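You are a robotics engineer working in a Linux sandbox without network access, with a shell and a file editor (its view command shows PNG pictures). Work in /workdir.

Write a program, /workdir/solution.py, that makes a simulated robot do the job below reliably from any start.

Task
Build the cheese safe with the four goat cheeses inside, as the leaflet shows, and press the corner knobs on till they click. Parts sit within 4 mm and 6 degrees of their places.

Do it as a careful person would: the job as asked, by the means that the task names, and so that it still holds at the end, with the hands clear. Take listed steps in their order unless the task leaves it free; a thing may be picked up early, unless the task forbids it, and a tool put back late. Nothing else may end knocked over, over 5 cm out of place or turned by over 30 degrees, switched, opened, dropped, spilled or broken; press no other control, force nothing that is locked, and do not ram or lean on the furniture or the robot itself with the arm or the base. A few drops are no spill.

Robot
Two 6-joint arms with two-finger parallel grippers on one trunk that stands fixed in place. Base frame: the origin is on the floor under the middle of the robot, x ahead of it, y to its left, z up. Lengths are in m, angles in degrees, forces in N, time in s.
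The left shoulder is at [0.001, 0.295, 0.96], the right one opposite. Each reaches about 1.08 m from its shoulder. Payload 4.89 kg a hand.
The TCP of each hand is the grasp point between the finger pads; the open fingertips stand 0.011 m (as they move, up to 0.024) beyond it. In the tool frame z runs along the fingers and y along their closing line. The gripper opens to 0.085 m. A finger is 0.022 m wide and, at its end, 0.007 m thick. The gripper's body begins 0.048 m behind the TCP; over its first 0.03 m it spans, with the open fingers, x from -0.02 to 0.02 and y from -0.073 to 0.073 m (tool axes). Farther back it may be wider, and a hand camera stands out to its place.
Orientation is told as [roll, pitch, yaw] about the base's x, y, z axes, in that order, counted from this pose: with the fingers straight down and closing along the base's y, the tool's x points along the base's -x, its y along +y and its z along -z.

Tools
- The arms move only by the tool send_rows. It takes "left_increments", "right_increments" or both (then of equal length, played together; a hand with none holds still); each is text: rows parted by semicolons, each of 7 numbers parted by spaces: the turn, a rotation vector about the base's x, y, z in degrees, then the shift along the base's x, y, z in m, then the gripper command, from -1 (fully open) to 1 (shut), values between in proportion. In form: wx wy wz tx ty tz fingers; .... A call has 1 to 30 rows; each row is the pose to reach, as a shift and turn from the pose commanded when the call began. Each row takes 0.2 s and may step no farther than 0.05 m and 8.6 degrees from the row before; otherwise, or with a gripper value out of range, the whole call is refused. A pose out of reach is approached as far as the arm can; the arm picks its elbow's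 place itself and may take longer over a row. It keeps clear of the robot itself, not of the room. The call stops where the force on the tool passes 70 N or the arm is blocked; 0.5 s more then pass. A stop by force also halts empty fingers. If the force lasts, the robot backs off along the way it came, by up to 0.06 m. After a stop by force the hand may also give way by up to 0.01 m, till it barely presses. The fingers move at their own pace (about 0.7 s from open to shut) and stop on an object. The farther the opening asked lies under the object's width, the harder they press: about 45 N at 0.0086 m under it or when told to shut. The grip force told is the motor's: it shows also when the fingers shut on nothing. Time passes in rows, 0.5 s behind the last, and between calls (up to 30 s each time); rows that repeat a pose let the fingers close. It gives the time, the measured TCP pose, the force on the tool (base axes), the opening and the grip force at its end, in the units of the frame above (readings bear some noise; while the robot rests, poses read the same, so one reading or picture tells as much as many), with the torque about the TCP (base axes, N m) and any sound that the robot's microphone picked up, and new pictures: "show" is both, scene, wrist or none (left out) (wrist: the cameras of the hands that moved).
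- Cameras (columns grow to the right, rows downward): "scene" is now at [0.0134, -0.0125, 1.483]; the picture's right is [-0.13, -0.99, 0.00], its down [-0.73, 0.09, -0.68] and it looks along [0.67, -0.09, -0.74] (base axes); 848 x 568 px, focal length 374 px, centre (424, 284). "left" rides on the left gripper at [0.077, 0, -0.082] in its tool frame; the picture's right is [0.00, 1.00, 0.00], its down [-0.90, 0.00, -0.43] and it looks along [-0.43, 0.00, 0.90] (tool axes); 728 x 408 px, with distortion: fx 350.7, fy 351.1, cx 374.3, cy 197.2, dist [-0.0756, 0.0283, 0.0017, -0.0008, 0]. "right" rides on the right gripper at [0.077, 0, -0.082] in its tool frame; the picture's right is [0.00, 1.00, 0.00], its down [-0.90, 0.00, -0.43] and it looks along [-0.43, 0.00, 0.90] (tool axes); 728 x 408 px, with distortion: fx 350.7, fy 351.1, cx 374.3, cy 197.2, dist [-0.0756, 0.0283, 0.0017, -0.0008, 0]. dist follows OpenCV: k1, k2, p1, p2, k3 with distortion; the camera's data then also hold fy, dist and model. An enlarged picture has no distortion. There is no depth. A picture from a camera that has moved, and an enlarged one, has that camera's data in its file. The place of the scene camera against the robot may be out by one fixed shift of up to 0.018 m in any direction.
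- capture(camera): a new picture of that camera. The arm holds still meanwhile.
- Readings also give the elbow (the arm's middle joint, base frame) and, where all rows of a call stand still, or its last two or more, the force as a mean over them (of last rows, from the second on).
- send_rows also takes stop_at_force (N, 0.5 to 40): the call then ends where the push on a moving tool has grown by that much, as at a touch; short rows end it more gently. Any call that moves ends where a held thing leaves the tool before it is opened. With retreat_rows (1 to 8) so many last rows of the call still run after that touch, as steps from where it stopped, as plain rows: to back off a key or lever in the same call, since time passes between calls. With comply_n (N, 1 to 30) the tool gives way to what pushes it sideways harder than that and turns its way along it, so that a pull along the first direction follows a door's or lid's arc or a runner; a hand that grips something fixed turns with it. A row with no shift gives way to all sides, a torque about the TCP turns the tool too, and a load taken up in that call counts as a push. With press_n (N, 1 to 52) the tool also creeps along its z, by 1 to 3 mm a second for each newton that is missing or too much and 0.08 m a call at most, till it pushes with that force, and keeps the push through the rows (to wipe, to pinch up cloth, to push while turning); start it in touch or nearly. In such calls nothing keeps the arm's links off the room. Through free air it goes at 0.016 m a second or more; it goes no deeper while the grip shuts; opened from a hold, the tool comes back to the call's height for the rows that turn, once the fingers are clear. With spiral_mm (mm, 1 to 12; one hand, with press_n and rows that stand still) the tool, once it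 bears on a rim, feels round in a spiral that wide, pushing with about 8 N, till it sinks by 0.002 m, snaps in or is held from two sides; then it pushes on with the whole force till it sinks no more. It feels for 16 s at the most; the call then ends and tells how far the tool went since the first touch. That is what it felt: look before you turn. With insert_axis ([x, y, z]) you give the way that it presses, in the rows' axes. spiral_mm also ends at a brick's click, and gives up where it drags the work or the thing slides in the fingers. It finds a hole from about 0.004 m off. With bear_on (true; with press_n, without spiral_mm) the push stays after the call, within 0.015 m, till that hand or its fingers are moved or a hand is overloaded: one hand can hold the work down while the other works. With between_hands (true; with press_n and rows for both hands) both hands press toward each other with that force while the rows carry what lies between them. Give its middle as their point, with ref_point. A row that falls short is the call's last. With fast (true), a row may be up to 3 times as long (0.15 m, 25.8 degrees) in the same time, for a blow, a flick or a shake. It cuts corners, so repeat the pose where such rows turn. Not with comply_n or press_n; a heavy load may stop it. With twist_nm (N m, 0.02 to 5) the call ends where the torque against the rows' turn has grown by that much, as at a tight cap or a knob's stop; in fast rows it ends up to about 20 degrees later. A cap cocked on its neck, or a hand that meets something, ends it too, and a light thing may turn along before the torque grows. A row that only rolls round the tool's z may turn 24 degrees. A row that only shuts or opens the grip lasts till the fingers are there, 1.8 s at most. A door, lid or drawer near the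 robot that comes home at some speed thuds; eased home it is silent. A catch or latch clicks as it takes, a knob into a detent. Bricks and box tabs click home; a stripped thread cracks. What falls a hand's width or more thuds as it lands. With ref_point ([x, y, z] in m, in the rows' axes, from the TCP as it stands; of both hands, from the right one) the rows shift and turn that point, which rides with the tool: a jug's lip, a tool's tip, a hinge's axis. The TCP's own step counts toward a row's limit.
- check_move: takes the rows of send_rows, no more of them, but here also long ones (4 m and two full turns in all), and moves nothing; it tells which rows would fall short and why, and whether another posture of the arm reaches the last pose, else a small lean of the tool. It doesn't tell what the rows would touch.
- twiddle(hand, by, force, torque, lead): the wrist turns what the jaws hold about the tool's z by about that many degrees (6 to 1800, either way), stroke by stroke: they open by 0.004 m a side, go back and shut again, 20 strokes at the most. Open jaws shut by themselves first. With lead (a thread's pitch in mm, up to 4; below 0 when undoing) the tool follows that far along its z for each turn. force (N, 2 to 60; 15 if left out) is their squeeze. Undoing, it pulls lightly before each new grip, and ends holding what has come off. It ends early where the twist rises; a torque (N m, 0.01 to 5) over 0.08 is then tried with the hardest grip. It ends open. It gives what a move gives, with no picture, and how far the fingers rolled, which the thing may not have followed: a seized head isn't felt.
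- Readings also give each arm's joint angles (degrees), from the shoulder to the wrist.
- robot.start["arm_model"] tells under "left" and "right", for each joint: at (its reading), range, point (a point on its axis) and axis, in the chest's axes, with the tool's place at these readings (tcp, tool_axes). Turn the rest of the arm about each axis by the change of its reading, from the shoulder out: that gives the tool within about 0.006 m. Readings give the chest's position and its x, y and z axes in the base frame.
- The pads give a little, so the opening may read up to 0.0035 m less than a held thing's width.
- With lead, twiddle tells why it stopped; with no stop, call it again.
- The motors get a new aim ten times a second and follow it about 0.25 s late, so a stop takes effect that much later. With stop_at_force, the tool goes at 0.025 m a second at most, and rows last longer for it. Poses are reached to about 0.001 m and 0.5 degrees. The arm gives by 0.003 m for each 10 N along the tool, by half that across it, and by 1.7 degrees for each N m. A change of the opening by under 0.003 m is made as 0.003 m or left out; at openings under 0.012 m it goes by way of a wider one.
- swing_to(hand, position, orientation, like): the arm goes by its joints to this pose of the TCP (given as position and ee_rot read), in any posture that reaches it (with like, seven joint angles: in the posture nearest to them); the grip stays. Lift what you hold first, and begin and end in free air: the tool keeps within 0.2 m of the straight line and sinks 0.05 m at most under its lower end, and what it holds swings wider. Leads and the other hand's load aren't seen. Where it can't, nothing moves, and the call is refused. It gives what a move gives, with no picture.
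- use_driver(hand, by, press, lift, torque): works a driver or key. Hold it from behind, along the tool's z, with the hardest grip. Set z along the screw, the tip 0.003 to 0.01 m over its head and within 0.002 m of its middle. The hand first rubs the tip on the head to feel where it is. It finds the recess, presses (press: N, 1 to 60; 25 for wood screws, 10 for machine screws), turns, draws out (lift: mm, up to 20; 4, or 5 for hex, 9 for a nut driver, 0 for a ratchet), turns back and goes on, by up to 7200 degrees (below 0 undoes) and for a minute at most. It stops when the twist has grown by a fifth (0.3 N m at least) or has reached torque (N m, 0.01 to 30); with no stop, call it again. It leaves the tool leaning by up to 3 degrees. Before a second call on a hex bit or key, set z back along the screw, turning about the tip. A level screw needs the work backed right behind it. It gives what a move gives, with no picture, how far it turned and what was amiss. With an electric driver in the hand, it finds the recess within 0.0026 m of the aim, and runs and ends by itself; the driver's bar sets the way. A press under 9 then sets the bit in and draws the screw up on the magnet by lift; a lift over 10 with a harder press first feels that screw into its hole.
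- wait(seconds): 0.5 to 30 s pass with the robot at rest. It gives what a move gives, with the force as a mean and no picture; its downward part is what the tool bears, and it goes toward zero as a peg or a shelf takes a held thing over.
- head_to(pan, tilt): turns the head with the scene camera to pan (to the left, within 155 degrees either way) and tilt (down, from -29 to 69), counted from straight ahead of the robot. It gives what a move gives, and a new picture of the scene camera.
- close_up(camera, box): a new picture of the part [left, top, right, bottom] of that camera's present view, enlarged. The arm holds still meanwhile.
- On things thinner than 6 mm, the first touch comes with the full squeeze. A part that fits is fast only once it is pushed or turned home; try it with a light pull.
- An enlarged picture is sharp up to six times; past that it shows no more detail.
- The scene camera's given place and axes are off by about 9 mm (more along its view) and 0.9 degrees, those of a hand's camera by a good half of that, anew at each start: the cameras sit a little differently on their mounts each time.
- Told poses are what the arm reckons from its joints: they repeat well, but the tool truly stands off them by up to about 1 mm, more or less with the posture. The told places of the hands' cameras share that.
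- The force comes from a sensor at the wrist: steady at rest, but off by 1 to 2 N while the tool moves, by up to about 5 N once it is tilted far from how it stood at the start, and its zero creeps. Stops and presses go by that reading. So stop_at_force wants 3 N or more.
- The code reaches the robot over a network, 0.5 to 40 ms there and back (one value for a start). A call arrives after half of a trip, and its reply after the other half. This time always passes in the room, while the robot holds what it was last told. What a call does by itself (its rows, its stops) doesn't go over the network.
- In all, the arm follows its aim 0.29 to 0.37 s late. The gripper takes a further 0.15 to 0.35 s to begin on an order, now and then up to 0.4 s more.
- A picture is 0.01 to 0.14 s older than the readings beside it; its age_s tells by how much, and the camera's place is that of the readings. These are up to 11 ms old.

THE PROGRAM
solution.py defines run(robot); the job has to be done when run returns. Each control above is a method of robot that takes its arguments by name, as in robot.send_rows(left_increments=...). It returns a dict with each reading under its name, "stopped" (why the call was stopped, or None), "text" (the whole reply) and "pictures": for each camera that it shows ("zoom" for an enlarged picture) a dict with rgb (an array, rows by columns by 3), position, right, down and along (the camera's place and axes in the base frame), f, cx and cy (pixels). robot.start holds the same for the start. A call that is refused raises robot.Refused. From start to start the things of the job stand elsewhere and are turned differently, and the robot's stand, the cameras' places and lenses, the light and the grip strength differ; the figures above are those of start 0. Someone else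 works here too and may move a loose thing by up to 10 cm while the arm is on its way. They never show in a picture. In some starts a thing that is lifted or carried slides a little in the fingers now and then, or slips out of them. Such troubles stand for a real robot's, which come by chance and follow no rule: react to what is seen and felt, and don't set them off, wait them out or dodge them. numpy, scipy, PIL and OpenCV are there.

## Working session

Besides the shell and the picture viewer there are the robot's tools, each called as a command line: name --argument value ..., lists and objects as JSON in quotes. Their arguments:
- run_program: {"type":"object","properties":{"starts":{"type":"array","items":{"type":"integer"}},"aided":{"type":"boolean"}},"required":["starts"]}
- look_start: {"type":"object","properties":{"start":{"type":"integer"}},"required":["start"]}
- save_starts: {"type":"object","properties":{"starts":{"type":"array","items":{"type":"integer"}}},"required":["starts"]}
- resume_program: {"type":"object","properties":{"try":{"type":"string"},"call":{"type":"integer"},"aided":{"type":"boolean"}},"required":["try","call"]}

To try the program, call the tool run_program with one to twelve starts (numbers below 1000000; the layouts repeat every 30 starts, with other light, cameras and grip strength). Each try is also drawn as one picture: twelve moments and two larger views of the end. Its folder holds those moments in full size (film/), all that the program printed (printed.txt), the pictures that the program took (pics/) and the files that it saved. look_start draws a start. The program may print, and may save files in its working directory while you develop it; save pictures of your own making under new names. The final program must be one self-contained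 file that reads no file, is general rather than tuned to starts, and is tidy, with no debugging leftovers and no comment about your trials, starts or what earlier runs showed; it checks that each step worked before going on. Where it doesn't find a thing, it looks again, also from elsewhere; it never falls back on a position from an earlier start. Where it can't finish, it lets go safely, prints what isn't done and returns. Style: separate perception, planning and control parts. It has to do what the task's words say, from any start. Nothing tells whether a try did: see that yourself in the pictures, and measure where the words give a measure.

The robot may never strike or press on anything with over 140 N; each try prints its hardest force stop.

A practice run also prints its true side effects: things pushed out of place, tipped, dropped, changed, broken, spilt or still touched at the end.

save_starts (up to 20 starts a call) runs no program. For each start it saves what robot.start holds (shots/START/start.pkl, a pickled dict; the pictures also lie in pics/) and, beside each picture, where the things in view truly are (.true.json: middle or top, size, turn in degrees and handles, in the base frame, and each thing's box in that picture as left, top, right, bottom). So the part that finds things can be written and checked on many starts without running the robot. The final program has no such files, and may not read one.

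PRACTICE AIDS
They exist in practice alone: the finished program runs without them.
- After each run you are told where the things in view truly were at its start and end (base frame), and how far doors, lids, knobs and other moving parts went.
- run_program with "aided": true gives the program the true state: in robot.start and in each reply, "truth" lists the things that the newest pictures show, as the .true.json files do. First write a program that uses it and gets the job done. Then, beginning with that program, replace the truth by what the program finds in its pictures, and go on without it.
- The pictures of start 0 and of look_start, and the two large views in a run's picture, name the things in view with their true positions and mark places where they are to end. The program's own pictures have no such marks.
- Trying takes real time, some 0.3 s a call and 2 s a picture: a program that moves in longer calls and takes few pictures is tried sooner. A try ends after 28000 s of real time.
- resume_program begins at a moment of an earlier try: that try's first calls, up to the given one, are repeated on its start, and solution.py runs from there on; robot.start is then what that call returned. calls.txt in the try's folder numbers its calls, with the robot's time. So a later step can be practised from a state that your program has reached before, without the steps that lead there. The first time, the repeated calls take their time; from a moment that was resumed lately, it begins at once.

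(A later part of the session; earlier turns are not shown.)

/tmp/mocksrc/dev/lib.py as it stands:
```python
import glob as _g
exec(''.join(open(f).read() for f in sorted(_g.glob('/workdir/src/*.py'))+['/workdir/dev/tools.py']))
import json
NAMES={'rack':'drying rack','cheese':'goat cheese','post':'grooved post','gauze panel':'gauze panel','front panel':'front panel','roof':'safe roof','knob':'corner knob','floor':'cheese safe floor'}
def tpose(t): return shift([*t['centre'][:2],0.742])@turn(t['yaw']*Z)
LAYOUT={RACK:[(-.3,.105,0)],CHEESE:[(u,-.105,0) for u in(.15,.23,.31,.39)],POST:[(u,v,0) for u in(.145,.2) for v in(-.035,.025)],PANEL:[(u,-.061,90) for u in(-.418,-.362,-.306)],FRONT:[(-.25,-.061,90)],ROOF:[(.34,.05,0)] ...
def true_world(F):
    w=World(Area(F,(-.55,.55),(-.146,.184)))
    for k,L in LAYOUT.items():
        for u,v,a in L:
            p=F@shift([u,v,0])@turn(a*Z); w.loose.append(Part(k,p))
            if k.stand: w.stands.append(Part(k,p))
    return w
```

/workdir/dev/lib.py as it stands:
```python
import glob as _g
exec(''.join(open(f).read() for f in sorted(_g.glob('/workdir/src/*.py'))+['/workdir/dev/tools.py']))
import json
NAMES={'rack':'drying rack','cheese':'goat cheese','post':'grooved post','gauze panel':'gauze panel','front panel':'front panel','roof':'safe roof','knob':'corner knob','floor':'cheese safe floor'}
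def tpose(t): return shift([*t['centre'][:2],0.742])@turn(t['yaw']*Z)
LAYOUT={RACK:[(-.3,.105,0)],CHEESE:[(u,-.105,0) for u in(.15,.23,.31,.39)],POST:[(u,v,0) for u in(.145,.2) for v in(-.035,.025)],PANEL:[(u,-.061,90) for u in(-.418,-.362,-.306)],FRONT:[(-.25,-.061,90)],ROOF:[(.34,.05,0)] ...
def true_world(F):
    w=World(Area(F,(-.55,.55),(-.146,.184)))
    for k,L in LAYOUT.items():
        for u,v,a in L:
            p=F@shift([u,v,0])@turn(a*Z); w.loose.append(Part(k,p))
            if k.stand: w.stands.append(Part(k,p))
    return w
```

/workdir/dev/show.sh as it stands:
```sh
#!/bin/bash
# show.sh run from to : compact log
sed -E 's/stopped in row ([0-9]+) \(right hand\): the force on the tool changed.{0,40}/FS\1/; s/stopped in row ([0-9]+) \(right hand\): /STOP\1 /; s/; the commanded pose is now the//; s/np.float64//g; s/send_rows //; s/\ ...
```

```bash
cd /workdir; cat dev/x_scoop.py dev/x_hand.py dev/s1.py; grep -n "LAYOUT" -A25 dev/lib.py | head -80; ls runs | tail -60
```

```text
def _flat(near):
    t=min((t for t in _S.truth if 'panel' in t['name']),key=lambda t:np.linalg.norm(np.array(t['centre'])-near)); print('   panel',t['centre'],t['yaw'],t['tilt']); return t
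def _say(tag,a): print(tag,a.reading('position'),a.reading('ee_rot'),'w',a.width,a.reading('gripper_force'),'F',a.reading('ft_force'),a.reading('moment'),a.reading('joint angles'),(a.readings['stopped'] or '')[:70])
def _build(self):
    self.survey(); arm,world=self.arm,self.world; F=world.floor
    Arm(self.robot,'left').move(shift((0.3,0.62,1.2))@DOWN)
    world.set_board(Area(world.board.pose,(-.44,.445),world.board.ys)); world.floor=F
    C=shift((0.715,-0.008,0.742))@turn(-46*Z)
    T=backed_off(C@shift(.0055*Z)@DOWN,fingertip(.06))
    self.travel(raised(T,.04),.06,self.planner.obstacles()); arm.look()
    arm.play(raised(T,.008)); arm.push_down(T,4); _say('down',arm)
    goal=shift(-0.15*F[:3,0]-.01*F[:3,1])@arm.aim@turn(-4*Z)
    arm.play(*steps(arm.aim,goal,.008),press_n=5); _say('slid',arm); arm.play(raised(arm.aim,.06)); arm.look(); t=_flat(goal[:3,3])
    print('uv',apply(inverse(F),t['centre']))
    C=shift([*t['centre'][:2],.742])@turn(t['yaw']*Z)
    tilt=55; w=.04
    # frame at the lower pad's tip edge
    best=None
    for spin in(90,-90):
        R=C@shift((-.0693+.009,0,-.0053))@turn(-tilt*Y)
        T=R@shift((w/2,0,0))@turn(spin*Z)@DOWN; T=backed_off(T,fingertip(w))
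        gaps=self.planner.clearance(np.array([T,backed_off(T,.01),raised(backed_off(T,.02),.03)]),hand(w).skin,self.planner.obstacles()); print(spin,gaps,self.kinematics.solve(T)[:2])
        if best is None or gaps.sum()>best[0]: best=(gaps.sum(),T,R)
    _,T,R=best; out=shift(-.02*C[:3,0])@T
    self.travel(raised(out,.04),w,self.planner.obstacles()); arm.look()
    arm.play(raised(out,.005)); print('gap',arm.push_down(out,3)); arm.play(raised(arm.aim,.001)); _say('on table',arm)
    arm.play(shift(.02*C[:3,0])@arm.aim,stop_at_force=3); _say('in',arm); arm.look(); _flat(T[:3,3])
    down=-R[:3,0]
    for ww in(.032,.024,.017):
        step=arm.opening-ww; arm.opening=ww; arm.play(shift(down*step/2)@arm.aim); _say('closing',arm)
    arm.look(); _flat(T[:3,3])
    arm.set_opening(0.); _say('shut',arm); arm.look(); _flat(T[:3,3])
    for k in range(4):
        arm.play(*steps(arm.aim,shift(.025*Z+.003*(k+1)*C[:3,0])@arm.aim,.006)); _say('up',arm); arm.look(); _flat(T[:3,3])
    arm.play(raised(arm.aim,.12)); arm.play(displaced(arm.aim,tilt*C[:3,1],(0,0,0))); _say('upright',arm); arm.look(); _flat(arm.pose[:3,3]-.07*Z)
Builder.build=_build

def _pan(tilt=45):
    T=[t for t in _S.truth if 'panel' in t['name'] and (t['tilt']>tilt or t['centre'][2]>0.85)]; print('   panel',[(t['centre'],t['yaw'],t['tilt']) for t in T]); return T
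def _say(tag,a): print(tag,a.side,a.reading('position'),a.reading('ee_rot'),'w',a.width,a.reading('gripper_force'),'F',a.reading('ft_force'),a.reading('moment'),a.reading('joint angles'),a.readings['stopped'])
def _plan(world,planner,pose,kl):
    best=None
    for c,spin in [((x,0,z),0) for x in(-.03,0,.03) for z in(.006,.111)]+[((x,0,z),90) for x in(-.0626,.0626) for z in(.03,.0585,.087)]:
        for face in(1,-1):
            for flip in(0,180):
                g=shift(c)@turn(face*90*X)@turn((spin+flip)*Z)@DOWN; g=backed_off(g,fingertip(.012)-0.0)
                T=pose@g
                if T[2,2]>-0.5: continue
                gap=planner.clearance(np.array([raised(T,.003),backed_off(T,.03),backed_off(T,.06)]),hand(.024).skin,planner.obstacles())
                score=gap[0]+gap[1]+gap[2]+.003*(spin==0)
                if best is None or score>best[0]: best=(score,g,c,spin,gap)
    print(best[2:]); return best[1]
def _meet(world,planner,kl,gr):
    place=apply(world.board.pose,(-.3,.03,.27)); out=[]
    head=np.degrees(np.arctan2(*(place-kl.shoulder)[1::-1]))+15
    for side in(1,-1):
        for z in(.03,.0585,.087):
            for flip in(0,180):
                gl=backed_off(shift((side*.0626,0,z))@turn(side*90*Y)@turn(flip*Z)@DOWN,fingertip(.007)-.012)
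                sep=min(Obstacles([(hand(.024),gr)]).gaps(apply(gl,hand(.05).skin),.05).min(),.02)
                for roll in np.arange(-180,180,15):
                    L=shift(place)@turn(head*Z)@turn(90*Y)@turn(roll*Z); R=L@inverse(gl)@gr
                    if kl.solve(L)[0]>.02 and planner.kinematics.solve(R)[0]>.02 and sep>.008:
                        out.append((angle_between(R[:3,2],-Z)+.05*abs(kl.solve(L)[1]-head)+.05*abs(planner.kinematics.solve(R)[1])-200*sep,gl,L,R,sep,roll))
    b=min(out,key=lambda o:o[0]); print('meet',b[0],b[4:]); return b[1:4]
def _build(self):
    self.survey(); arm,world=self.arm,self.world; F=world.floor
    left=Arm(self.robot,'left'); kl=Kinematics.__new__(Kinematics); kl.__dict__.update(self.kinematics.__dict__); kl.shoulder=kl.shoulder*(1,-1,1); kl.offset*=-1
    world.lose(min(world.loose_parts(PANEL),key=lambda p:distance(p.pose,F@shift((-.362,-.061,0)))))
    C=shift((0.715,-0.008,0.7455))@turn(-46*Z); pose=C@turn(-90*X)@shift(-0.0585*Z); part=Part(PANEL,pose)
    g=_plan(world,self.planner,pose,kl); T=pose@g; world.loose.append(part)
    self.travel(backed_off(T,0.06),0.024,self.planner.obstacles()); arm.look()
    arm.play(backed_off(T,0.012)); arm.play(*steps(backed_off(T,0.012),backed_off(T,-0.005),0.0015),stop_at_force=3)
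    print('tips over board',(arm.pose[2,3]-fingertip(arm.width))-0.742); _say('down',arm); arm.look()
    arm.set_opening(0.0); _say('pinch',arm); arm.look()
    gr=inverse(pose)@arm.pose; job=Job(part,0,gr,None)
    arm.play(*steps(arm.aim,raised(arm.aim,0.03),0.008)); _say('lifted',arm); arm.look(); _pan()
    arm.move(raised(arm.aim,0.13)); arm.look(); _pan()
    gl,L,R=_meet(world,self.planner,kl,gr)
    route=self.planner.carry_route(job,arm.aim,R); arm.move(*route.rows); _say('there',arm); arm.look(); _pan()
    world.lose(part); pl=Planner(kl,world); obs=pl.obstacles(extra=[(hand(.024),R),(PANEL.body,R@inverse(gr))])
    route=pl.route(left.aim,backed_off(L,.08),hand(.085).skin,obs); left.opening=.05
    left.play(*route.rows); _say('near',left); print(distance(left.pose,backed_off(L,.08)))
    left.play(L,stop_at_force=5); _say('at',left); print(distance(left.pose,L)); arm.look()
    left.set_opening(0.0); _say('closed',left); arm.play(arm.aim); _say('closed',arm); arm.look()
    arm.set_opening(.024); arm.move(backed_off(arm.aim,.12)); arm.look(); _pan()
    U=left.pose@inverse(gl); roll=min(np.arange(-180,181,1),key=lambda r:angle_between((left.aim@turn(r*Z)@inverse(gl))[:3,2],Z))
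    L2=left.aim@turn(roll*Z); left.play(*kl.poses(to_rows(np.array([kl.coordinates(left.aim),kl.coordinates(L2)]))[1:])); _say('rolled',left); arm.look(); _pan()
    U=left.pose@inverse(gl); part=Part(PANEL,U); world.loose=[part]
    tools,leans=grips(PANEL); obs=self.planner.obstacles(extra=[(hand(.007),left.pose)])
    costs=self.planner.grip_costs(PANEL,U,0,obs)[0]+np.abs(leans); i=np.unravel_index(costs.argmin(),costs.shape); print(costs.round())
    G=U@tools[i]; self.travel(backed_off(G,stand_off(PANEL)),.026,obs); v=arm.look(); _pan()
    fit=fit_shape(PANEL.shape,U,[v],(.003,.003,.003,2,2,2),[(hand(.007),left.pose)],reaches=(.006,.003,.0015,.001)); print('fit',fit.quality,_d(U,fit.pose))
    G=fit.pose@tools[i]; arm.play(G,stop_at_force=4); _say('down',arm); arm.set_opening(0.0); _say('gripped',arm); arm.look()
    left.set_opening(.05); left.play(backed_off(left.aim,.08)); _say('left off',left); arm.look(); _pan()
Builder.build=_build
exec(open('/workdir/dev/data.py').read())
KINDS={k.name:k for k in LEAFLET_STEPS}
def world_of(s):
    w=World(Area(s['board'][0],(-.44,.445),s['board'][2])); w.floor=s['floor']
    w.built=[(KINDS[k],i) for k,i in s['built']]; w.loose=[Part(KINDS[k],p) for k,p in s['loose']]; w.stands=[Part(KINDS[k],p) for k,p in s['stands']]; return w
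def scenery(w):
    b=w.board; out=[('board',Shape([box(b.xs,b.ys,(-.012,0))]),b.pose),('table',Shape([box((b.xs[0]-.13,b.xs[1]+.13),(b.ys[0]-.012,b.ys[1]+.02),(-.03,-.012))]),b.pose),(FLOOR,FLOOR.shape,w.floor)]
    parts=[*w.loose,*(Part(k,w.floor@k.slots[s]) for k,s in w.built)]
    return out+[(p.kind,p.kind.shape,p.pose) for p in parts]+[('gauze',p.kind.gauze,p.pose) for p in parts if p.kind.gauze]+[('stand',s.kind.stand,s.pose) for s in w.stands]
def caps(R,a,b): return [i for i,e in enumerate(R) if e[0]=='capture' and e[1]['camera']=='right' and a<=i<=b]
def palette_of(run):
    R,c=records(run); n=min(c); s=c[n]; w=world_of(s); vs=[recview(R,i,s['mount']) for i in caps(R,0,n)]; w.align(vs)
    t=time.time(); P=Palette(vs,scenery(w)); print('palette %.1f'%(time.time()-t))
    print('board tone',[np.median(v.tones[Palette.masks(v,scenery(w))[0]['board']*v.uncovered>0],axis=0).round(2).tolist() for v in vs])
    return P,R,c
def test(run,kind,cp,lose_near,a,b,P=None,nv=99):
    P,R,c=palette_of(run) if P is None else (P,*records(run)); s=c[cp] if not isinstance(cp,dict) else cp; w=world_of(s)
    if lose_near is not None: w.lose(min(w.loose_parts(kind),key=lambda p:np.linalg.norm(apply(inverse(w.floor),p.pose[:3,3])[:2]-lose_near)))
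    vs=[recview(R,i,s['mount']) for i in caps(R,a,b)][:nv]; w.align(vs); t=time.time()
    B=w.board; V=Volume(kind,vs,scenery(w),P,Area(B.pose,(B.xs[0]-.16,B.xs[1]+.16),(B.ys[0]-.06,B.ys[1]+.08),.004),(-.014,.22)); t1=time.time()
    G=V.guesses(3); t2=time.time(); print(run,len(vs),'views',NOTES[-1],'t %.1f %.1f'%(t1-t,t2-t1))
    fits=[measure_stray(kind,g,vs,w.bodies(),g) for g in G]
    for g,f in zip(G,fits): print('  ',apply(inverse(w.floor)@g,kind.shape.centre),'->',apply(inverse(w.floor)@f.pose,kind.shape.centre),'tilt %.0f q %.2f/%.0f'%(tilt_of(f.pose),f.quality,f.length),f.witnesses(2000*kind.shape.radius))
    print('  fit %.1f'%(time.time()-t2)); ims=[]
    for v in vs[:3]:
        ims.append(overlay(v,[(kind.shape,f.pose) for f in fits[:1]],scale=1,others=w.bodies())); e=P.evidence(kind,v,scenery(w))[0]
        ims.append(np.dstack([e.clip(0)*255,e.clip(0)*255,(-e).clip(0)*120]).astype(np.uint8))
    sheet(ims,2,'/workdir/view/a.png'); return P
if __name__=='__main__':
    R,c=records('013_start342'); print(list(c),caps(R,119,200))
    test('013_start342',PANEL,max(k for k in c if k<119),(-.306,-.061),123,200)
6:LAYOUT={RACK:[(-.3,.105,0)],CHEESE:[(u,-.105,0) for u in(.15,.23,.31,.39)],POST:[(u,v,0) for u in(.145,.2) for v in(-.035,.025)],PANEL:[(u,-.061,90) for u in(-.418,-.362,-.306)],FRONT:[(-.25,-.061,90)],ROOF:[(.34,.05,0)],KNOB:[(u,v,0) for u in(-.14,-.195) for v in(-.107,-.047)]}
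7-def true_world(F):
8-    w=World(Area(F,(-.55,.55),(-.146,.184)))
9:    for k,L in LAYOUT.items():
10-        for u,v,a in L:
11-            p=F@shift([u,v,0])@turn(a*Z); w.loose.append(Part(k,p))
12-            if k.stand: w.stands.append(Part(k,p))
13-    return w
003_start0
004_start0
005_start0
006_start101
006_start102
006_start103
006_start104
006_start105
006_start106
007_start0
008_start201
008_start202
008_start203
009_start304
009_start305
009_start306
010_start305
010_start307
010_start308
011_start310
011_start311
011_start312
011_start313
011_start314
011_start315
011_start316
011_start317
011_start318
011_start319
011_start320
011_start321
012_start322
012_start323
012_start324
012_start325
012_start326
012_start327
012_start328
012_start329
012_start330
012_start331
012_start332
012_start333
013_start334
013_start335
013_start336
013_start337
013_start338
013_start339
013_start340
013_start341
013_start342
013_start343
013_start344
013_start345
014_start336
015_start336
016_start336
017_start336
```

```bash
cd /workdir; cat dev/lib.py dev/mock.py; for r in runs/01[123]_start*; do echo "$r: $(grep -c mishap $r/log.txt) $(grep mishap $r/log.txt | head -3 | tr '\n' ';' | cut -c1-200)"; done
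```

```text
import glob as _g
exec(''.join(open(f).read() for f in sorted(_g.glob('/workdir/src/*.py'))+['/workdir/dev/tools.py']))
import json
NAMES={'rack':'drying rack','cheese':'goat cheese','post':'grooved post','gauze panel':'gauze panel','front panel':'front panel','roof':'safe roof','knob':'corner knob','floor':'cheese safe floor'}
def tpose(t): return shift([*t['centre'][:2],0.742])@turn(t['yaw']*Z)
LAYOUT={RACK:[(-.3,.105,0)],CHEESE:[(u,-.105,0) for u in(.15,.23,.31,.39)],POST:[(u,v,0) for u in(.145,.2) for v in(-.035,.025)],PANEL:[(u,-.061,90) for u in(-.418,-.362,-.306)],FRONT:[(-.25,-.061,90)],ROOF:[(.34,.05,0)],KNOB:[(u,v,0) for u in(-.14,-.195) for v in(-.107,-.047)]}
def true_world(F):
    w=World(Area(F,(-.55,.55),(-.146,.184)))
    for k,L in LAYOUT.items():
        for u,v,a in L:
            p=F@shift([u,v,0])@turn(a*Z); w.loose.append(Part(k,p))
            if k.stand: w.stands.append(Part(k,p))
    return w
"""A crude offline stand-in for the robot (flat rendering, no dynamics), to shake out logic errors."""
import sys,os,glob,json,pickle
exec(''.join(open(f).read() for f in sorted(glob.glob('/workdir/src/*.py')))+open('/workdir/dev/harness.py').read()+"\n_RESUME=''\n")
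LAYOUT={RACK:[(-.3,.105,0)],CHEESE:[(u,-.105,0) for u in(.15,.23,.31,.39)],POST:[(u,v,0) for u in(.145,.2) for v in(-.035,.025)],PANEL:[(u,-.061,90) for u in(-.418,-.362,-.306)],FRONT:[(-.25,-.061,90)],ROOF:[(.34,.05,0)],KNOB:[(u,v,0) for u in(-.14,-.195) for v in(-.107,-.047)]}
COL={FLOOR:(215,150,70),RACK:(215,180,120),CHEESE:(225,225,210),POST:(220,185,110),PANEL:(50,110,85),FRONT:(150,40,35),ROOF:(220,190,115),KNOB:(70,38,25)}
DARK=(60,35,25)
def painted(k):
    out=[(s,COL[k]) for s in k.shape.solids]
    if k is ROOF: out=[out[0]]+[(s,DARK) for s,c in out[1:]]
    if k is FRONT: out[-2]=(out[-2][0],(220,215,190)); out[-1]=(out[-1][0],(200,160,60))
    for i,m in enumerate(m for m in k.shape.marks if len(m)>2): out.append((Solid(np.vstack([m+[0,0,1e-4],m-[0,0,1e-3]])),(50,55,60) if k is FLOOR and i==0 else DARK))
    return out
PAINT={k:painted(k) for k in COL}
class Mock:
    class Refused(Exception): pass
    def __init__(s,n,events=()):
        s.st=st=pickle.load(open(f'/workdir/shots/{n}/start.pkl','rb')); s.rng=np.random.default_rng(n); s.events=list(events); s.n=0
        t=[t for t in json.load(open(f'/workdir/shots/{n}/pics/000_scene.true.json'))['things'] if 'floor' in t['name']][0]
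        s.F=F=shift([*t['centre'][:2],0.742])@turn(t['yaw']*Z); s.floor=Part(FLOOR,F)
        s.parts=[Part(k,F@shift([u,v,0])@turn(a*Z)) for k,L in LAYOUT.items() for u,v,a in L]
        s.static=[(box((-.6,.6),(-.27,.32),(-.05,-.012)),(200,140,70),F@shift([0,.1,0])),(box((-.44,.445),(-.146,.184),(-.012,0)),(125,128,135),F)]
        s.static+=[(so,DARK,p.pose) for p in s.parts if p.kind.stand for so in p.kind.stand.solids]
        s.tool={h:frame(Rotation.from_euler('xyz',st[h+'_ee_rot'],degrees=True).as_matrix(),st[h+'_position'])@DOWN for h in('left','right')}
        s.w=0.085; s.f=0; s.held=None; s.t=0; s.err=np.eye(4); s.clicked=set()
        s.cam=inverse(s.tool['right'])@View(st['pictures']['right']).told; s.cam[:3,3]=CAMERA_PLACE
        s.mount=shift(s.rng.normal(0,.003,3))@turn(s.rng.normal(0,.3,3)); s.smount=shift(s.rng.normal(0,.005,3))@turn(s.rng.normal(0,.5,3))
        s.start={**st,**s.read()}; s.rays={}
    def read(s,stopped=None,sound=''):
        r=dict(t=s.t,stopped=stopped,text=sound,pictures={})
        for h in s.tool:
            T=s.tool[h]@(s.err if h=='right' else np.eye(4))
            r[h+'_position']=list(T[:3,3].round(4).tolist()); r[h+'_ee_rot']=Rotation.from_matrix((T@DOWN)[:3,:3]).as_euler('xyz',degrees=True).round(1).tolist()
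            r[h+'_ft_force']=[0,0,0]; r[h+'_moment']=[0,0,0]; r[h+'_gripper_width']=round(s.w,4) if h=='right' else .085; r[h+'_gripper_force']=s.f
        r['truth']=[dict(name=_NAMES[p.kind.name],centre=apply(p.pose,p.kind.height/2*Z),yaw=yaw_of(p.pose),tilt=round(angle_between(p.pose[:3,2],Z))) for p in [s.floor,*s.parts]]
        return r
    def render(s,pic,told,mount,extra):
        v=View({**pic,'position':told[:3,3],'right':told[:3,0],'down':told[:3,1],'along':told[:3,2]},mount); W,H=v.size
        if W not in s.rays:
            xy=(np.dstack(np.meshgrid(np.arange(W),np.arange(H)))-v.middle)/v.focal
            if v.distortion is not None: xy=cv2.undistortPoints(xy.reshape(-1,1,2),np.eye(3),np.array(v.distortion,float)).reshape(H,W,2)
            s.rays[W]=np.dstack([xy,np.ones((H,W))]).astype(np.float32)
        R=s.rays[W]; im=np.zeros((H,W,3),np.float32)+(110,60,50); dep=np.full((H,W),9.,np.float32)
        for so,col,T in s.static+[(so,c,p.pose) for p in [s.floor,*s.parts] for so,c in PAINT[p.kind]]+extra:
            L=inverse(v.pose)@T; c=apply(L,so.corners)
            if c[:,2].max()<0.01: continue
            if c[:,2].min()<0.02: x0,y0,x1,y1=0,0,W,H
            else: px=v.pixels(c); m=3+0.04*np.ptp(px,axis=0).max(); x0,y0=np.maximum(px.min(0)-m,0).astype(int); x1,y1=np.minimum(px.max(0)+m,(W,H)).astype(int)
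            if x1<=x0 or y1<=y0: continue
            n=(so.planes[:,:3]@L[:3,:3].T).astype(np.float32); d=(so.planes[:,3]-n@L[:3,3]).astype(np.float32)
            rate=R[y0:y1,x0:x1]@n.T; rate[np.abs(rate)<1e-9]=1e-9; t=-d/rate
            en=np.where(rate<0,t,-1); k=en.argmax(-1); en=en.max(-1); hit=(en<np.where(rate>0,t,9).min(-1))&(en>0)&(en<dep[y0:y1,x0:x1])
            sh=0.68+0.32*(so.planes[:,:3]@T[:3,:3].T)@unit(np.array([-.45,.2,.87]))
            dep[y0:y1,x0:x1][hit]=en[hit]; im[y0:y1,x0:x1][hit]=sh[k[hit]][:,None]*col
        im=cv2.GaussianBlur(im,(0,0),0.8)+s.rng.normal(0,1.5,im.shape)
        return {**pic,'rgb':im.clip(0,255).astype(np.uint8),'position':told[:3,3],'right':told[:3,0],'down':told[:3,1],'along':told[:3,2]}
    def tick(s):
        s.n+=1
        for e in list(s.events):
            if e(s): s.events.remove(e)
    def capture(s,camera):
        s.tick(); pic=s.st['pictures'][camera]; T=s.tool['right']@s.err
        p=s.render(pic,View(pic).told,s.smount,[]) if camera=='scene' else s.render(pic,T@s.cam,s.mount,[(so,(30,30,30),T) for so in fingers(round(s.w,3)).solids[1:3]+fingers(round(s.w,3)).solids[5:7]]+[(so,(30,30,30) if i%2==0 else (130,130,130),T@shift((0,np.sign(so.centre[1])*(s.w-.085)/2,fingertip(s.w)-fingertip(.085)))) for i,so in enumerate(open_pads().solids)])
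        return dict(stopped=None,text='',pictures={camera:p},truth=s.read()['truth'])
    def head_to(s,pan,tilt): return s.capture('scene')
    def wait(s,seconds): return s.read()
    def support(s,p):
        """The height at which the part comes to rest where it is, and the slot's pose if it's over one."""
        k=p.kind
        for sl in k.slots:
            for a in np.arange(0,360,k.symmetry) if k.symmetry else [yaw_of(inverse(s.floor.pose@sl)@p.pose)]:
                S=s.floor.pose@sl@turn(a*Z); low=k.body.corners[k.body.corners[:,2]<1e-4]
                miss=np.linalg.norm((apply(S,low)-apply(p.pose,low))[:,:2],axis=1).max()
                if miss<0.0018 or (not k.travel and miss<0.01): return S[2,3],(S if k.travel else None)
                if miss<0.01: return S[2,3]+k.travel,None
        inside=np.abs(apply(inverse(s.floor.pose),p.pose[:3,3])[:2]).max()<0.095
        return 0.742+(max(0.03,*[q.pose[2,3]-.742+.01 for q in s.parts if q.kind in(RACK,ROOF) and q is not p and distance(q.pose,s.floor.pose)<.16]+[0]) if inside else 0),None
    def send_rows(s,left_increments=None,right_increments=None,**kw):
        s.tick(); h='left' if left_increments else 'right'; rows=np.array([[float(x) for x in r.split()] for r in (left_increments or right_increments).split(';')])
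        A=prev=s.tool[h]; assert len(rows)<=30 and np.abs(rows[:,6]).max()<=1; stopped=None; sound=''
        for r in rows:
            B=displaced(A,r[:3],r[3:6]); a,d=difference(prev,B)
            if np.linalg.norm(a)>8.6 or np.linalg.norm(d)>0.05: raise s.Refused('row too long')
            prev=B
        s.t+=0.2*len(rows)+0.7
        if h=='left': s.tool[h]=B; return s.read()
        if np.abs(rows[:,:6]).max()>1e-4: s.err=shift(s.rng.normal(0,.0002,3))@turn(s.rng.normal(0,.1,3))
        want=(1-rows[-1,6])/2*.085
        if s.held and want>s.held[0].kind.hold.width+.001: s.drop()
        for r in rows:
            B=displaced(A,r[:3],r[3:6]); T=B@s.err
            if s.held:
                p,G=s.held; old=p.pose; p.pose=T@inverse(G); z,S=s.support(p); sinking=p.pose[2,3]<old[2,3]-0.001 and np.linalg.norm((p.pose-old)[:2,3])<0.004
                if p.kind is KNOB and S is not None and id(p) not in s.clicked and sinking and p.pose[2,3]<z+0.003:
                    if kw.get('stop_at_force',70)<15: z+=0.003
                    else: s.clicked.add(id(p)); sound='heard: snap'
                if p.pose[2,3]<z-0.0005 and sinking:
                    B=raised(B,z-p.pose[2,3]); p.pose=raised(p.pose,z-p.pose[2,3]); stopped='stopped: the force on the tool changed'
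            s.tool[h]=B; T=B@s.err
            pts=apply(T,hand(round(max(s.w,want),3)).skin)
            for q in [s.floor,*s.parts]:
                if not(s.held and q is s.held[0]) and q.kind.body.gap(apply(inverse(q.pose),pts)).min()<-0.001: print('MOCK: hand touches',q.kind.name,'call',s.n)
            if stopped: break
        if not s.held and want<0.001 and kw.get('stop_at_force',0)>30:
            tip=apply(s.tool[h],fingertip(0.)*Z)
            for p in s.parts:
                if p.kind is KNOB and np.linalg.norm((tip-p.pose[:3,3])[:2])<0.008 and tip[2]<p.pose[2,3]+.023:
                    p.pose[2,3]=0.742+ROOF_TOP; s.tool[h]=raised(s.tool[h],p.pose[2,3]+.023-tip[2]); stopped='stopped: force'
                    if id(p) not in s.clicked: s.clicked.add(id(p)); sound='heard: snap'
            return s.read(stopped,sound)
        if not s.held:
            s.w=want; s.f=0 if want>0.001 else 45
            for p in s.parts:
                c=apply(inverse(T)@p.pose,p.kind.hold.height*Z)
                if want<p.kind.hold.width and np.linalg.norm(c)<0.027 and abs(c[1])<0.012:
                    p.pose=shift(-c[1]*T[:3,1])@p.pose; s.held=(p,inverse(p.pose)@T); s.w=p.kind.hold.width; s.f=6 if want else 45
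        return s.read(stopped,sound)
    def drop(s):
        p=s.held[0]; s.held=None; z,S=s.support(p); hz=p.pose[2,3]
        p.pose=levelled(p.pose) if S is None else S.copy(); p.pose[2,3]=hz if p.kind is KNOB and S is not None and id(p) not in s.clicked and hz<z+.011 else z
    def report(s):
        bad=[]
        for p in s.parts:
            d=min(distance(p.pose,s.floor.pose@sl) for sl in p.kind.slots)
            if d>0.003: bad.append((p.kind.name,round(d,3)))
        print('MOCK RESULT',bad or 'all in place','clicks',len(s.clicked))
if __name__=='__main__':
    os.makedirs('/tmp/mock/'+sys.argv[1],exist_ok=True); os.chdir('/tmp/mock/'+sys.argv[1]); ev=[]
    if len(sys.argv)>2: exec(open('/workdir/dev/events.py').read()); ev=eval(sys.argv[2])
    m=Mock(int(sys.argv[1]),ev); run(m); m.report()
runs/011_start310: 0 
runs/011_start311: 0 
runs/011_start312: 0 
runs/011_start313: 0 
runs/011_start314: 0 
runs/011_start315: 0 
runs/011_start316: 0 
runs/011_start317: 0 
runs/011_start318: 0 
runs/011_start319: 0 
runs/011_start320: 0 
runs/011_start321: 0 
runs/012_start322: 0 
runs/012_start323: 0 
runs/012_start324: 1   mishap the roof has slipped out of the fingers;
runs/012_start325: 3   mishap the cheese has slipped out of the fingers;  mishap the cheese doesn't go in;  mishap the cheese doesn't go in;
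runs/012_start326: 1   mishap the safe isn't where it was;
runs/012_start327: 8   mishap no post can be reached;  mishap no post can be reached;  mishap no post can be reached;
runs/012_start328: 0 
runs/012_start329: 1   mishap the rack has slipped out of the fingers;
runs/012_start330: 1   mishap the arm fell short of its aim;
runs/012_start331: 1   mishap the safe isn't where it was;
runs/012_start332: 8   mishap the knob doesn't go in;  mishap the knob doesn't go in;  mishap the knob didn't stay in its place;
runs/012_start333: 8   mishap the post has slipped out of the fingers;  mishap no post can be reached;  mishap no post can be reached;
runs/013_start334: 1   mishap the cheese has slipped out of the fingers;
runs/013_start335: 9   mishap the gauze panel doesn't go in;  mishap the knob has slipped out of the fingers;  mishap the knob doesn't go in;
runs/013_start336: 0 
runs/013_start337: 0 
runs/013_start338: 0 
runs/013_start339: 0 
runs/013_start340: 0 
runs/013_start341: 0 
runs/013_start342: 8   mishap the gauze panel has slipped out of the fingers;  mishap a gauze panel isn't to be found;  mishap a gauze panel isn't to be found;
runs/013_start343: 4   mishap the safe isn't where it was;  mishap the safe isn't where it was;  mishap the safe isn't where it was;
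runs/013_start344: 0 
runs/013_start345: 0 
```

View /workdir/start0/pics/000_scene.png

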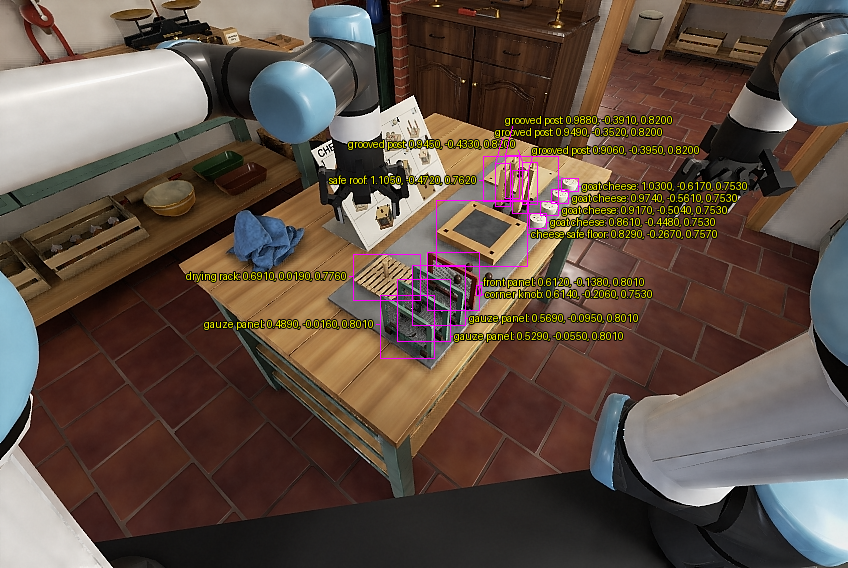

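```bash
cd /workdir; cp -r src dev/src_018; cat dev/ed.py; sed -n 1,200p dev/tools.py; dev/show.sh 013_start335 100 135 170 | head -70
```

```text
def sub(f,a,b,n=1):
    f='/workdir/src/'+f if '/' not in f else f
    s=open(f).read(); assert s.count(a)>=1,(f,a); assert n==0 or s.count(a)==n,(f,a,s.count(a)); open(f,'w').write(s.replace(a,b))
def cut(f,a,b,new):
    """replace from the start of a up to (not including) b"""
    f='/workdir/src/'+f if '/' not in f else f
    s=open(f).read(); assert s.count(a)==1,(f,a,s.count(a)); i=s.index(a); j=s.index(b,i+1) if b else len(s); open(f,'w').write(s[:i]+new+s[j:])
import pickle,glob,sys,time,os
from PIL import Image
np.set_printoptions(precision=4,suppress=True,linewidth=200)
def loadpic(p): return pickle.load(open(p,'rb'))
def overlay(view,bodies,name=None,scale=2,others=(),crop=None):
    im=cv2.resize(view.rgb.astype(np.uint8),None,fx=scale,fy=scale,interpolation=cv2.INTER_CUBIC)
    for sh,T in bodies:
        e=EdgeSamples(view,sh,T,others,0.001,count=600)
        if not len(e.points): continue
        m,t=e.match(np.zeros(len(e.points)),max(1,0.0004/e.pixel))
        for o,mm,tt in zip(e.origins,m,t):
            c=(0,255,0) if tt>0.12 and abs(mm)<max(1,0.0004/e.pixel) else (255,0,255)
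            cv2.circle(im,tuple(np.round(((o+0.5)*scale-0.5)*16).astype(int)),12,c,-1,cv2.LINE_AA,4)
    if crop: im=im[crop[1]*scale:crop[3]*scale,crop[0]*scale:crop[2]*scale]
    if name: Image.fromarray(im).save(name)
    return im
def sheet(ims,cols,name):
    h=max(i.shape[0] for i in ims);w=max(i.shape[1] for i in ims);rows=(len(ims)+cols-1)//cols
    W=np.zeros((h*rows,w*cols,3),np.uint8)
    for k,i in enumerate(ims): W[h*(k//cols):h*(k//cols)+i.shape[0],w*(k%cols):w*(k%cols)+i.shape[1]]=i
    Image.fromarray(W).save(name)
def backproject(view,px,z):
    xy=(np.array(px,float)-view.middle)/view.focal
    if view.distortion is not None:
        xy=cv2.undistortPoints(xy.reshape(-1,1,2),np.eye(3),np.array(view.distortion)).reshape(xy.shape)
    d=np.concatenate([xy,np.ones(xy.shape[:-1]+(1,))],-1)@view.pose[:3,:3].T
    o=view.pose[:3,3]
    return o+d*((z-o[2])/d[...,2:])
def rectify(view,T,xr,yr,res):
    xs=np.arange(*xr,res);ys=np.arange(*yr,res)[::-1]
    P=np.dstack([*np.meshgrid(xs,ys),np.zeros((len(ys),len(xs)))])
    return cv2.remap(view.rgb,view.project(apply(T,P)).astype(np.float32),None,cv2.INTER_CUBIC).clip(0,255).astype(np.uint8)
def escore(sh,T,views,others=(),wmm=0.25):
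    tot=[]
    for v in views:
        e=EdgeSamples(v,sh,T,others,0.001,count=600)
        if len(e.points)<5: continue
        m,t=e.match(np.zeros(len(e.points)),max(0.6,wmm*1e-3/e.pixel)); tot.append(t.mean())
    return np.mean(tot)
def tune(fn,par,items,spread,steps=(0.0006,0.0003,0.00015),keys=None,others=()):
    """items: list of (pose, views)"""
    par=dict(par); items=[list(i) for i in items]
    for st in steps:
        for rep in range(2):
            sh=fn(**par)
            for it in items: it[0]=fit_shape(sh,it[0],it[1],spread,others,reaches=(0.002,0.001)).pose
            for k in keys or par:
                c=[par[k]+d*st for d in(-2,-1,0,1,2)]
                sc=[]
                for x in c:
                    try: s=fn(**{**par,k:x}); sc.append(np.mean([escore(s,T,V,others,max(0.2,st*700)) for T,V in items]))
                    except Exception as ex: sc.append(0)
                par[k]=c[int(np.argmax(sc))]
    return {k:round(float(v),5) for k,v in par.items()},[i[0] for i in items]
NOTES=[]
def note(*a): NOTES.append(a)
def records(run):
    f=open(f'/workdir/runs/{run}/rec.pkl','rb'); out=[]; cps={}
    while True:
        try: e=pickle.load(f)
        except EOFError: break
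        if e[0]=='checkpoint': cps[e[1]]=e[2]
        else: out.append(e)
    return out,cps
def told(r,h='right'): return frame(Rotation.from_euler('xyz',r[h+'_ee_rot'],degrees=True).as_matrix(),r[h+'_position'])@DOWN
def recview(R,n,mount=np.eye(4),cam='right'):
    p=dict(R[n][2]['pictures'][cam]); p['rgb']=cv2.imdecode(p['rgb'],1)
    r=[e[2] for e in R[:n+1] if 'right_position' in e[2]][-1]
    if cam!='scene': p['position']=apply(told(r),CAMERA_PLACE)
    v=View(p,mount,[(fingers(round(r['right_gripper_width'],3)),told(r))] if cam!='scene' else ()); v.tool=told(r); v.truth=R[n][2].get('truth'); return v
   #100 206.0 n1  [0.8926, -0.3909, 0.8749] [0.1, -5.2, -133.4] F [-0.3, 0.4, 0.5] w 0.0201 42.7  
   #101 213.4 n30  [0.9188, -0.2643, 0.9166] [-0.2, -5.1, 45.9] F [-0.9, -0.3, 0.7] w 0.0201 42.9  
   #102 214.3 n1  [0.9187, -0.264, 0.9159] [-0.2, -5.1, 45.9] F [-0.2, -0.6, 0.4] w 0.0201 42.8  
 held post q 0.86/869 vs grip (0.4 1.1 0.3 mm; 0.8 0.0 -0.1) err(-0.3 -1.4 -0.3; yaw -0.2 tilt 1)
 safe q 0.94/1715 err(0.4 1.1 -0.7; yaw -0.3 tilt 0) part vs seat (-0.5 1.3 30.7 mm; 0.9 0.0 0.1)
   #104 217.5 n2 f8 [0.918, -0.264, 0.8858] [-0.2, -5.8, 45.9] F [-0.4, -0.2, 2.1] w 0.0201 42.4 FS2
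  gap post (0, 0) 0.0006
   #105 220.1 n5  [0.9115, -0.2705, 0.968] [-0.2, -5.9, 45.9] F [-0.4, -0.4, 0.4] w 0.036 0.2  
 placed post 0 q 0.00/0 (0.0 0.0 0.0 mm; 0.0 0.0 0.0) err(-0.2 0.3 0.2; yaw -0.3 tilt 0)
 placed post 1 q 0.00/0 (0.0 0.0 0.0 mm; 0.0 0.0 -0.0) err(0.8 0.1 0.4; yaw -0.3 tilt 0)
 placed post 2 q 0.88/546 (0.1 -0.4 -0.3 mm; -0.0 -0.1 0.1) err(-0.8 -0.9 0.4; yaw -0.3 tilt 0)
 placed post 3 q 0.95/1057 (-1.3 -2.0 -1.3 mm; -0.0 0.1 0.6) err(-1.1 0.0 0.2; yaw -0.3 tilt 0)
== call 106 t 220 cpu 46 built 9
  job gauze panel 1 180 0 5 219.466
  option 72.511 16
  job gauze panel 0 0 0 0 220.5683
  option 88.5938 15
  job gauze panel 1 0 180 5 228.5173
  option 84.4028 15
  job gauze panel 0 0 180 0 229.5584
   #107 225.1 n10  [0.5461, -0.0992, 0.9182] [0.0, -5.1, 45.7] F [0.3, -0.8, 0.6] w 0.0261 0.0  
 loose gauze panel q 0.91/1475 (0.0 0.2 0.1 mm; 0.0 0.0 -0.1) err(1.1 0.4 -0.4; yaw -0.3 tilt 0)
   #109 228.1 n2 f4 [0.55, -0.0957, 0.8657] [0.1, -5.0, 45.8] F [-0.5, -0.1, 1.4] w 0.0261 0.0  
   #110 229.6 n1  [0.55, -0.0958, 0.8656] [0.1, -5.0, 45.8] F [-0.5, -0.4, 1.3] w 0.0069 42.1  
   #111 235.4 n22  [0.865, -0.2104, 1.0445] [0.3, -5.1, -44.3] F [-0.6, -0.2, 0.2] w 0.0069 42.2  
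 held gauze panel q 0.93/1278 vs grip (-0.3 -0.0 0.0 mm; -0.1 -0.1 -0.1) err(0.9 0.1 -0.4; yaw -0.3 tilt 0)
 safe q 0.93/1672 err(0.7 1.0 -0.3; yaw -0.2 tilt 0) part vs seat (-0.1 0.9 149.3 mm; 0.2 -0.3 -0.1)
   #113 242.9 n5 f8 [0.8656, -0.2116, 0.8954] [0.0, -4.8, -44.3] F [-0.3, -0.2, 1.6] w 0.0069 42.2 FS5
  gap gauze panel (0, 0) 0.0002
   #114 244.8 n4  [0.8616, -0.208, 0.9476] [0.0, -4.8, -44.3] F [-0.1, -0.2, 0.0] w 0.0261 0.2  
 placed gauze panel 1 q 0.80/1025 (-0.4 0.1 -0.2 mm; -0.2 0.1 -0.2) err(0.2 -1.0 -0.6; yaw 179.8 tilt 0)
== call 115 t 245 cpu 50 built 10
  job gauze panel 0 0 0 0 225.0888
  option 79.6365 15
  job gauze panel 0 0 180 0 225.0998
  option 79.6365 15
  job gauze panel 2 180 0 0 258.2856
  option 61.3233 12
  job gauze panel 2 180 180 0 258.3031
   #116 249.9 n15  [0.4702, -0.0171, 0.9189] [0.0, 0.0, 45.6] F [-0.1, 0.1, 0.5] w 0.0261 0.0  
 loose gauze panel q 0.87/1446 (0.3 0.2 -0.0 mm; 0.0 0.0 0.0) err(1.1 0.7 -0.2; yaw -0.2 tilt 0)
   #118 252.9 n2 f4 [0.4702, -0.0167, 0.8653] [-0.1, 0.1, 45.6] F [-0.8, 0.0, 0.7] w 0.0261 0.1  
   #119 254.4 n1  [0.4701, -0.0167, 0.8653] [-0.1, 0.1, 45.6] F [-0.9, -0.4, 1.0] w 0.0069 42.7  
   #120 258.9 n17  [0.7596, -0.2124, 1.0441] [0.1, 0.1, 45.6] F [-0.6, 0.4, 0.6] w 0.0069 42.5  
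 held gauze panel q 0.92/1210 vs grip (-0.6 0.3 0.0 mm; -0.1 0.1 0.1) err(0.6 0.5 0.7; yaw -0.3 tilt 0)
 safe q 0.87/1782 err(0.2 1.5 -0.2; yaw -0.2 tilt 0) part vs seat (-0.7 0.1 149.3 mm; 0.0 0.2 -0.1)
   #122 266.2 n5 f8 [0.7599, -0.2122, 0.8953] [0.1, 0.1, 45.7] F [-0.3, -0.3, 2.1] w 0.0069 42.4 FS5
  gap gauze panel (0, 0) 0.0005
   #123 268.1 n4  [0.7601, -0.2126, 0.9486] [0.1, 0.0, 45.6] F [-0.5, 0.0, 0.3] w 0.0261 0.1  
 placed gauze panel 1 q 0.87/783 (-0.7 0.5 1.0 mm; -0.2 0.2 -0.3) err(0.5 -1.1 -0.5; yaw 179.7 tilt 0)
 placed gauze panel 2 q 0.85/1254 (0.4 0.1 0.8 mm; 0.1 -0.0 -0.1) err(-0.1 0.4 -0.5; yaw 179.7 tilt 0)
== call 124 t 268 cpu 52 built 11
  job gauze panel 0 0 0 0 220.482
  option 79.6365 15
  job gauze panel 0 0 180 0 229.4717
  option 79.6365 15
   #125 271.2 n7  [0.51, -0.0557, 0.9184] [-0.3, 0.0, 46.1] F [-0.2, -0.5, 0.9] w 0.0261 0.1  
 loose gauze panel q 0.90/1452 (-0.4 0.2 0.0 mm; 0.0 0.0 -0.1) err(0.5 0.5 -0.2; yaw -0.3 tilt 0)
   #127 274.2 n2 f4 [0.5101, -0.0564, 0.8656] [-0.1, 0.0, 46.1] F [-0.2, -0.5, 1.2] w 0.0261 0.1  
   #128 275.7 n1  [0.5101, -0.0564, 0.8655] [-0.1, 0.0, 45.6] F [-0.1, -0.2, 1.2] w 0.0069 41.7  
   #129 280.8 n20  [0.8668, -0.317, 1.0443] [0.1, 0.1, 45.6] F [-0.2, 0.1, 1.1] w 0.0069 42.2  
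 held gauze panel q 0.93/1208 vs grip (0.1 0.3 0.1 mm; -0.1 0.1 0.0) err(0.7 -0.1 0.7; yaw -0.4 tilt 0)
 safe q 0.95/1287 err(0.5 1.4 -0.2; yaw -0.3 tilt 0) part vs seat (-0.2 0.3 149.3 mm; 0.1 0.2 -0.0)
   #131 288.1 n5 f8 [0.8674, -0.3172, 0.8991] [0.0, 0.0, 45.6] F [0.3, -0.8, 1.7] w 0.0069 42.5 FS5
  gap gauze panel (0, 0) 0.0041
   #132 289.6 n2 f18 [0.8677, -0.3174, 0.8991] [0.0, 0.0, 45.6] F [-0.5, -0.2, 2.5] w 0.0069 42.0 FS2
  pressed gauze panel 0.0041
   #133 293.5 n16  [0.867, -0.3173, 1.0439] [0.1, 0.1, 45.6] F [-0.2, -0.4, 0.0] w 0.0069 42.4  
 held gauze panel q 0.90/1200 vs grip (-0.0 0.5 -0.4 mm; 0.1 -0.3 0.1) err(0.3 -0.1 3.9; yaw -0.3 tilt 0)
 safe q 0.94/1187 err(0.4 1.6 -0.3; yaw -0.3 tilt 0) part vs seat (-0.5 0.4 148.6 mm; 0.2 -0.0 0.1)
```

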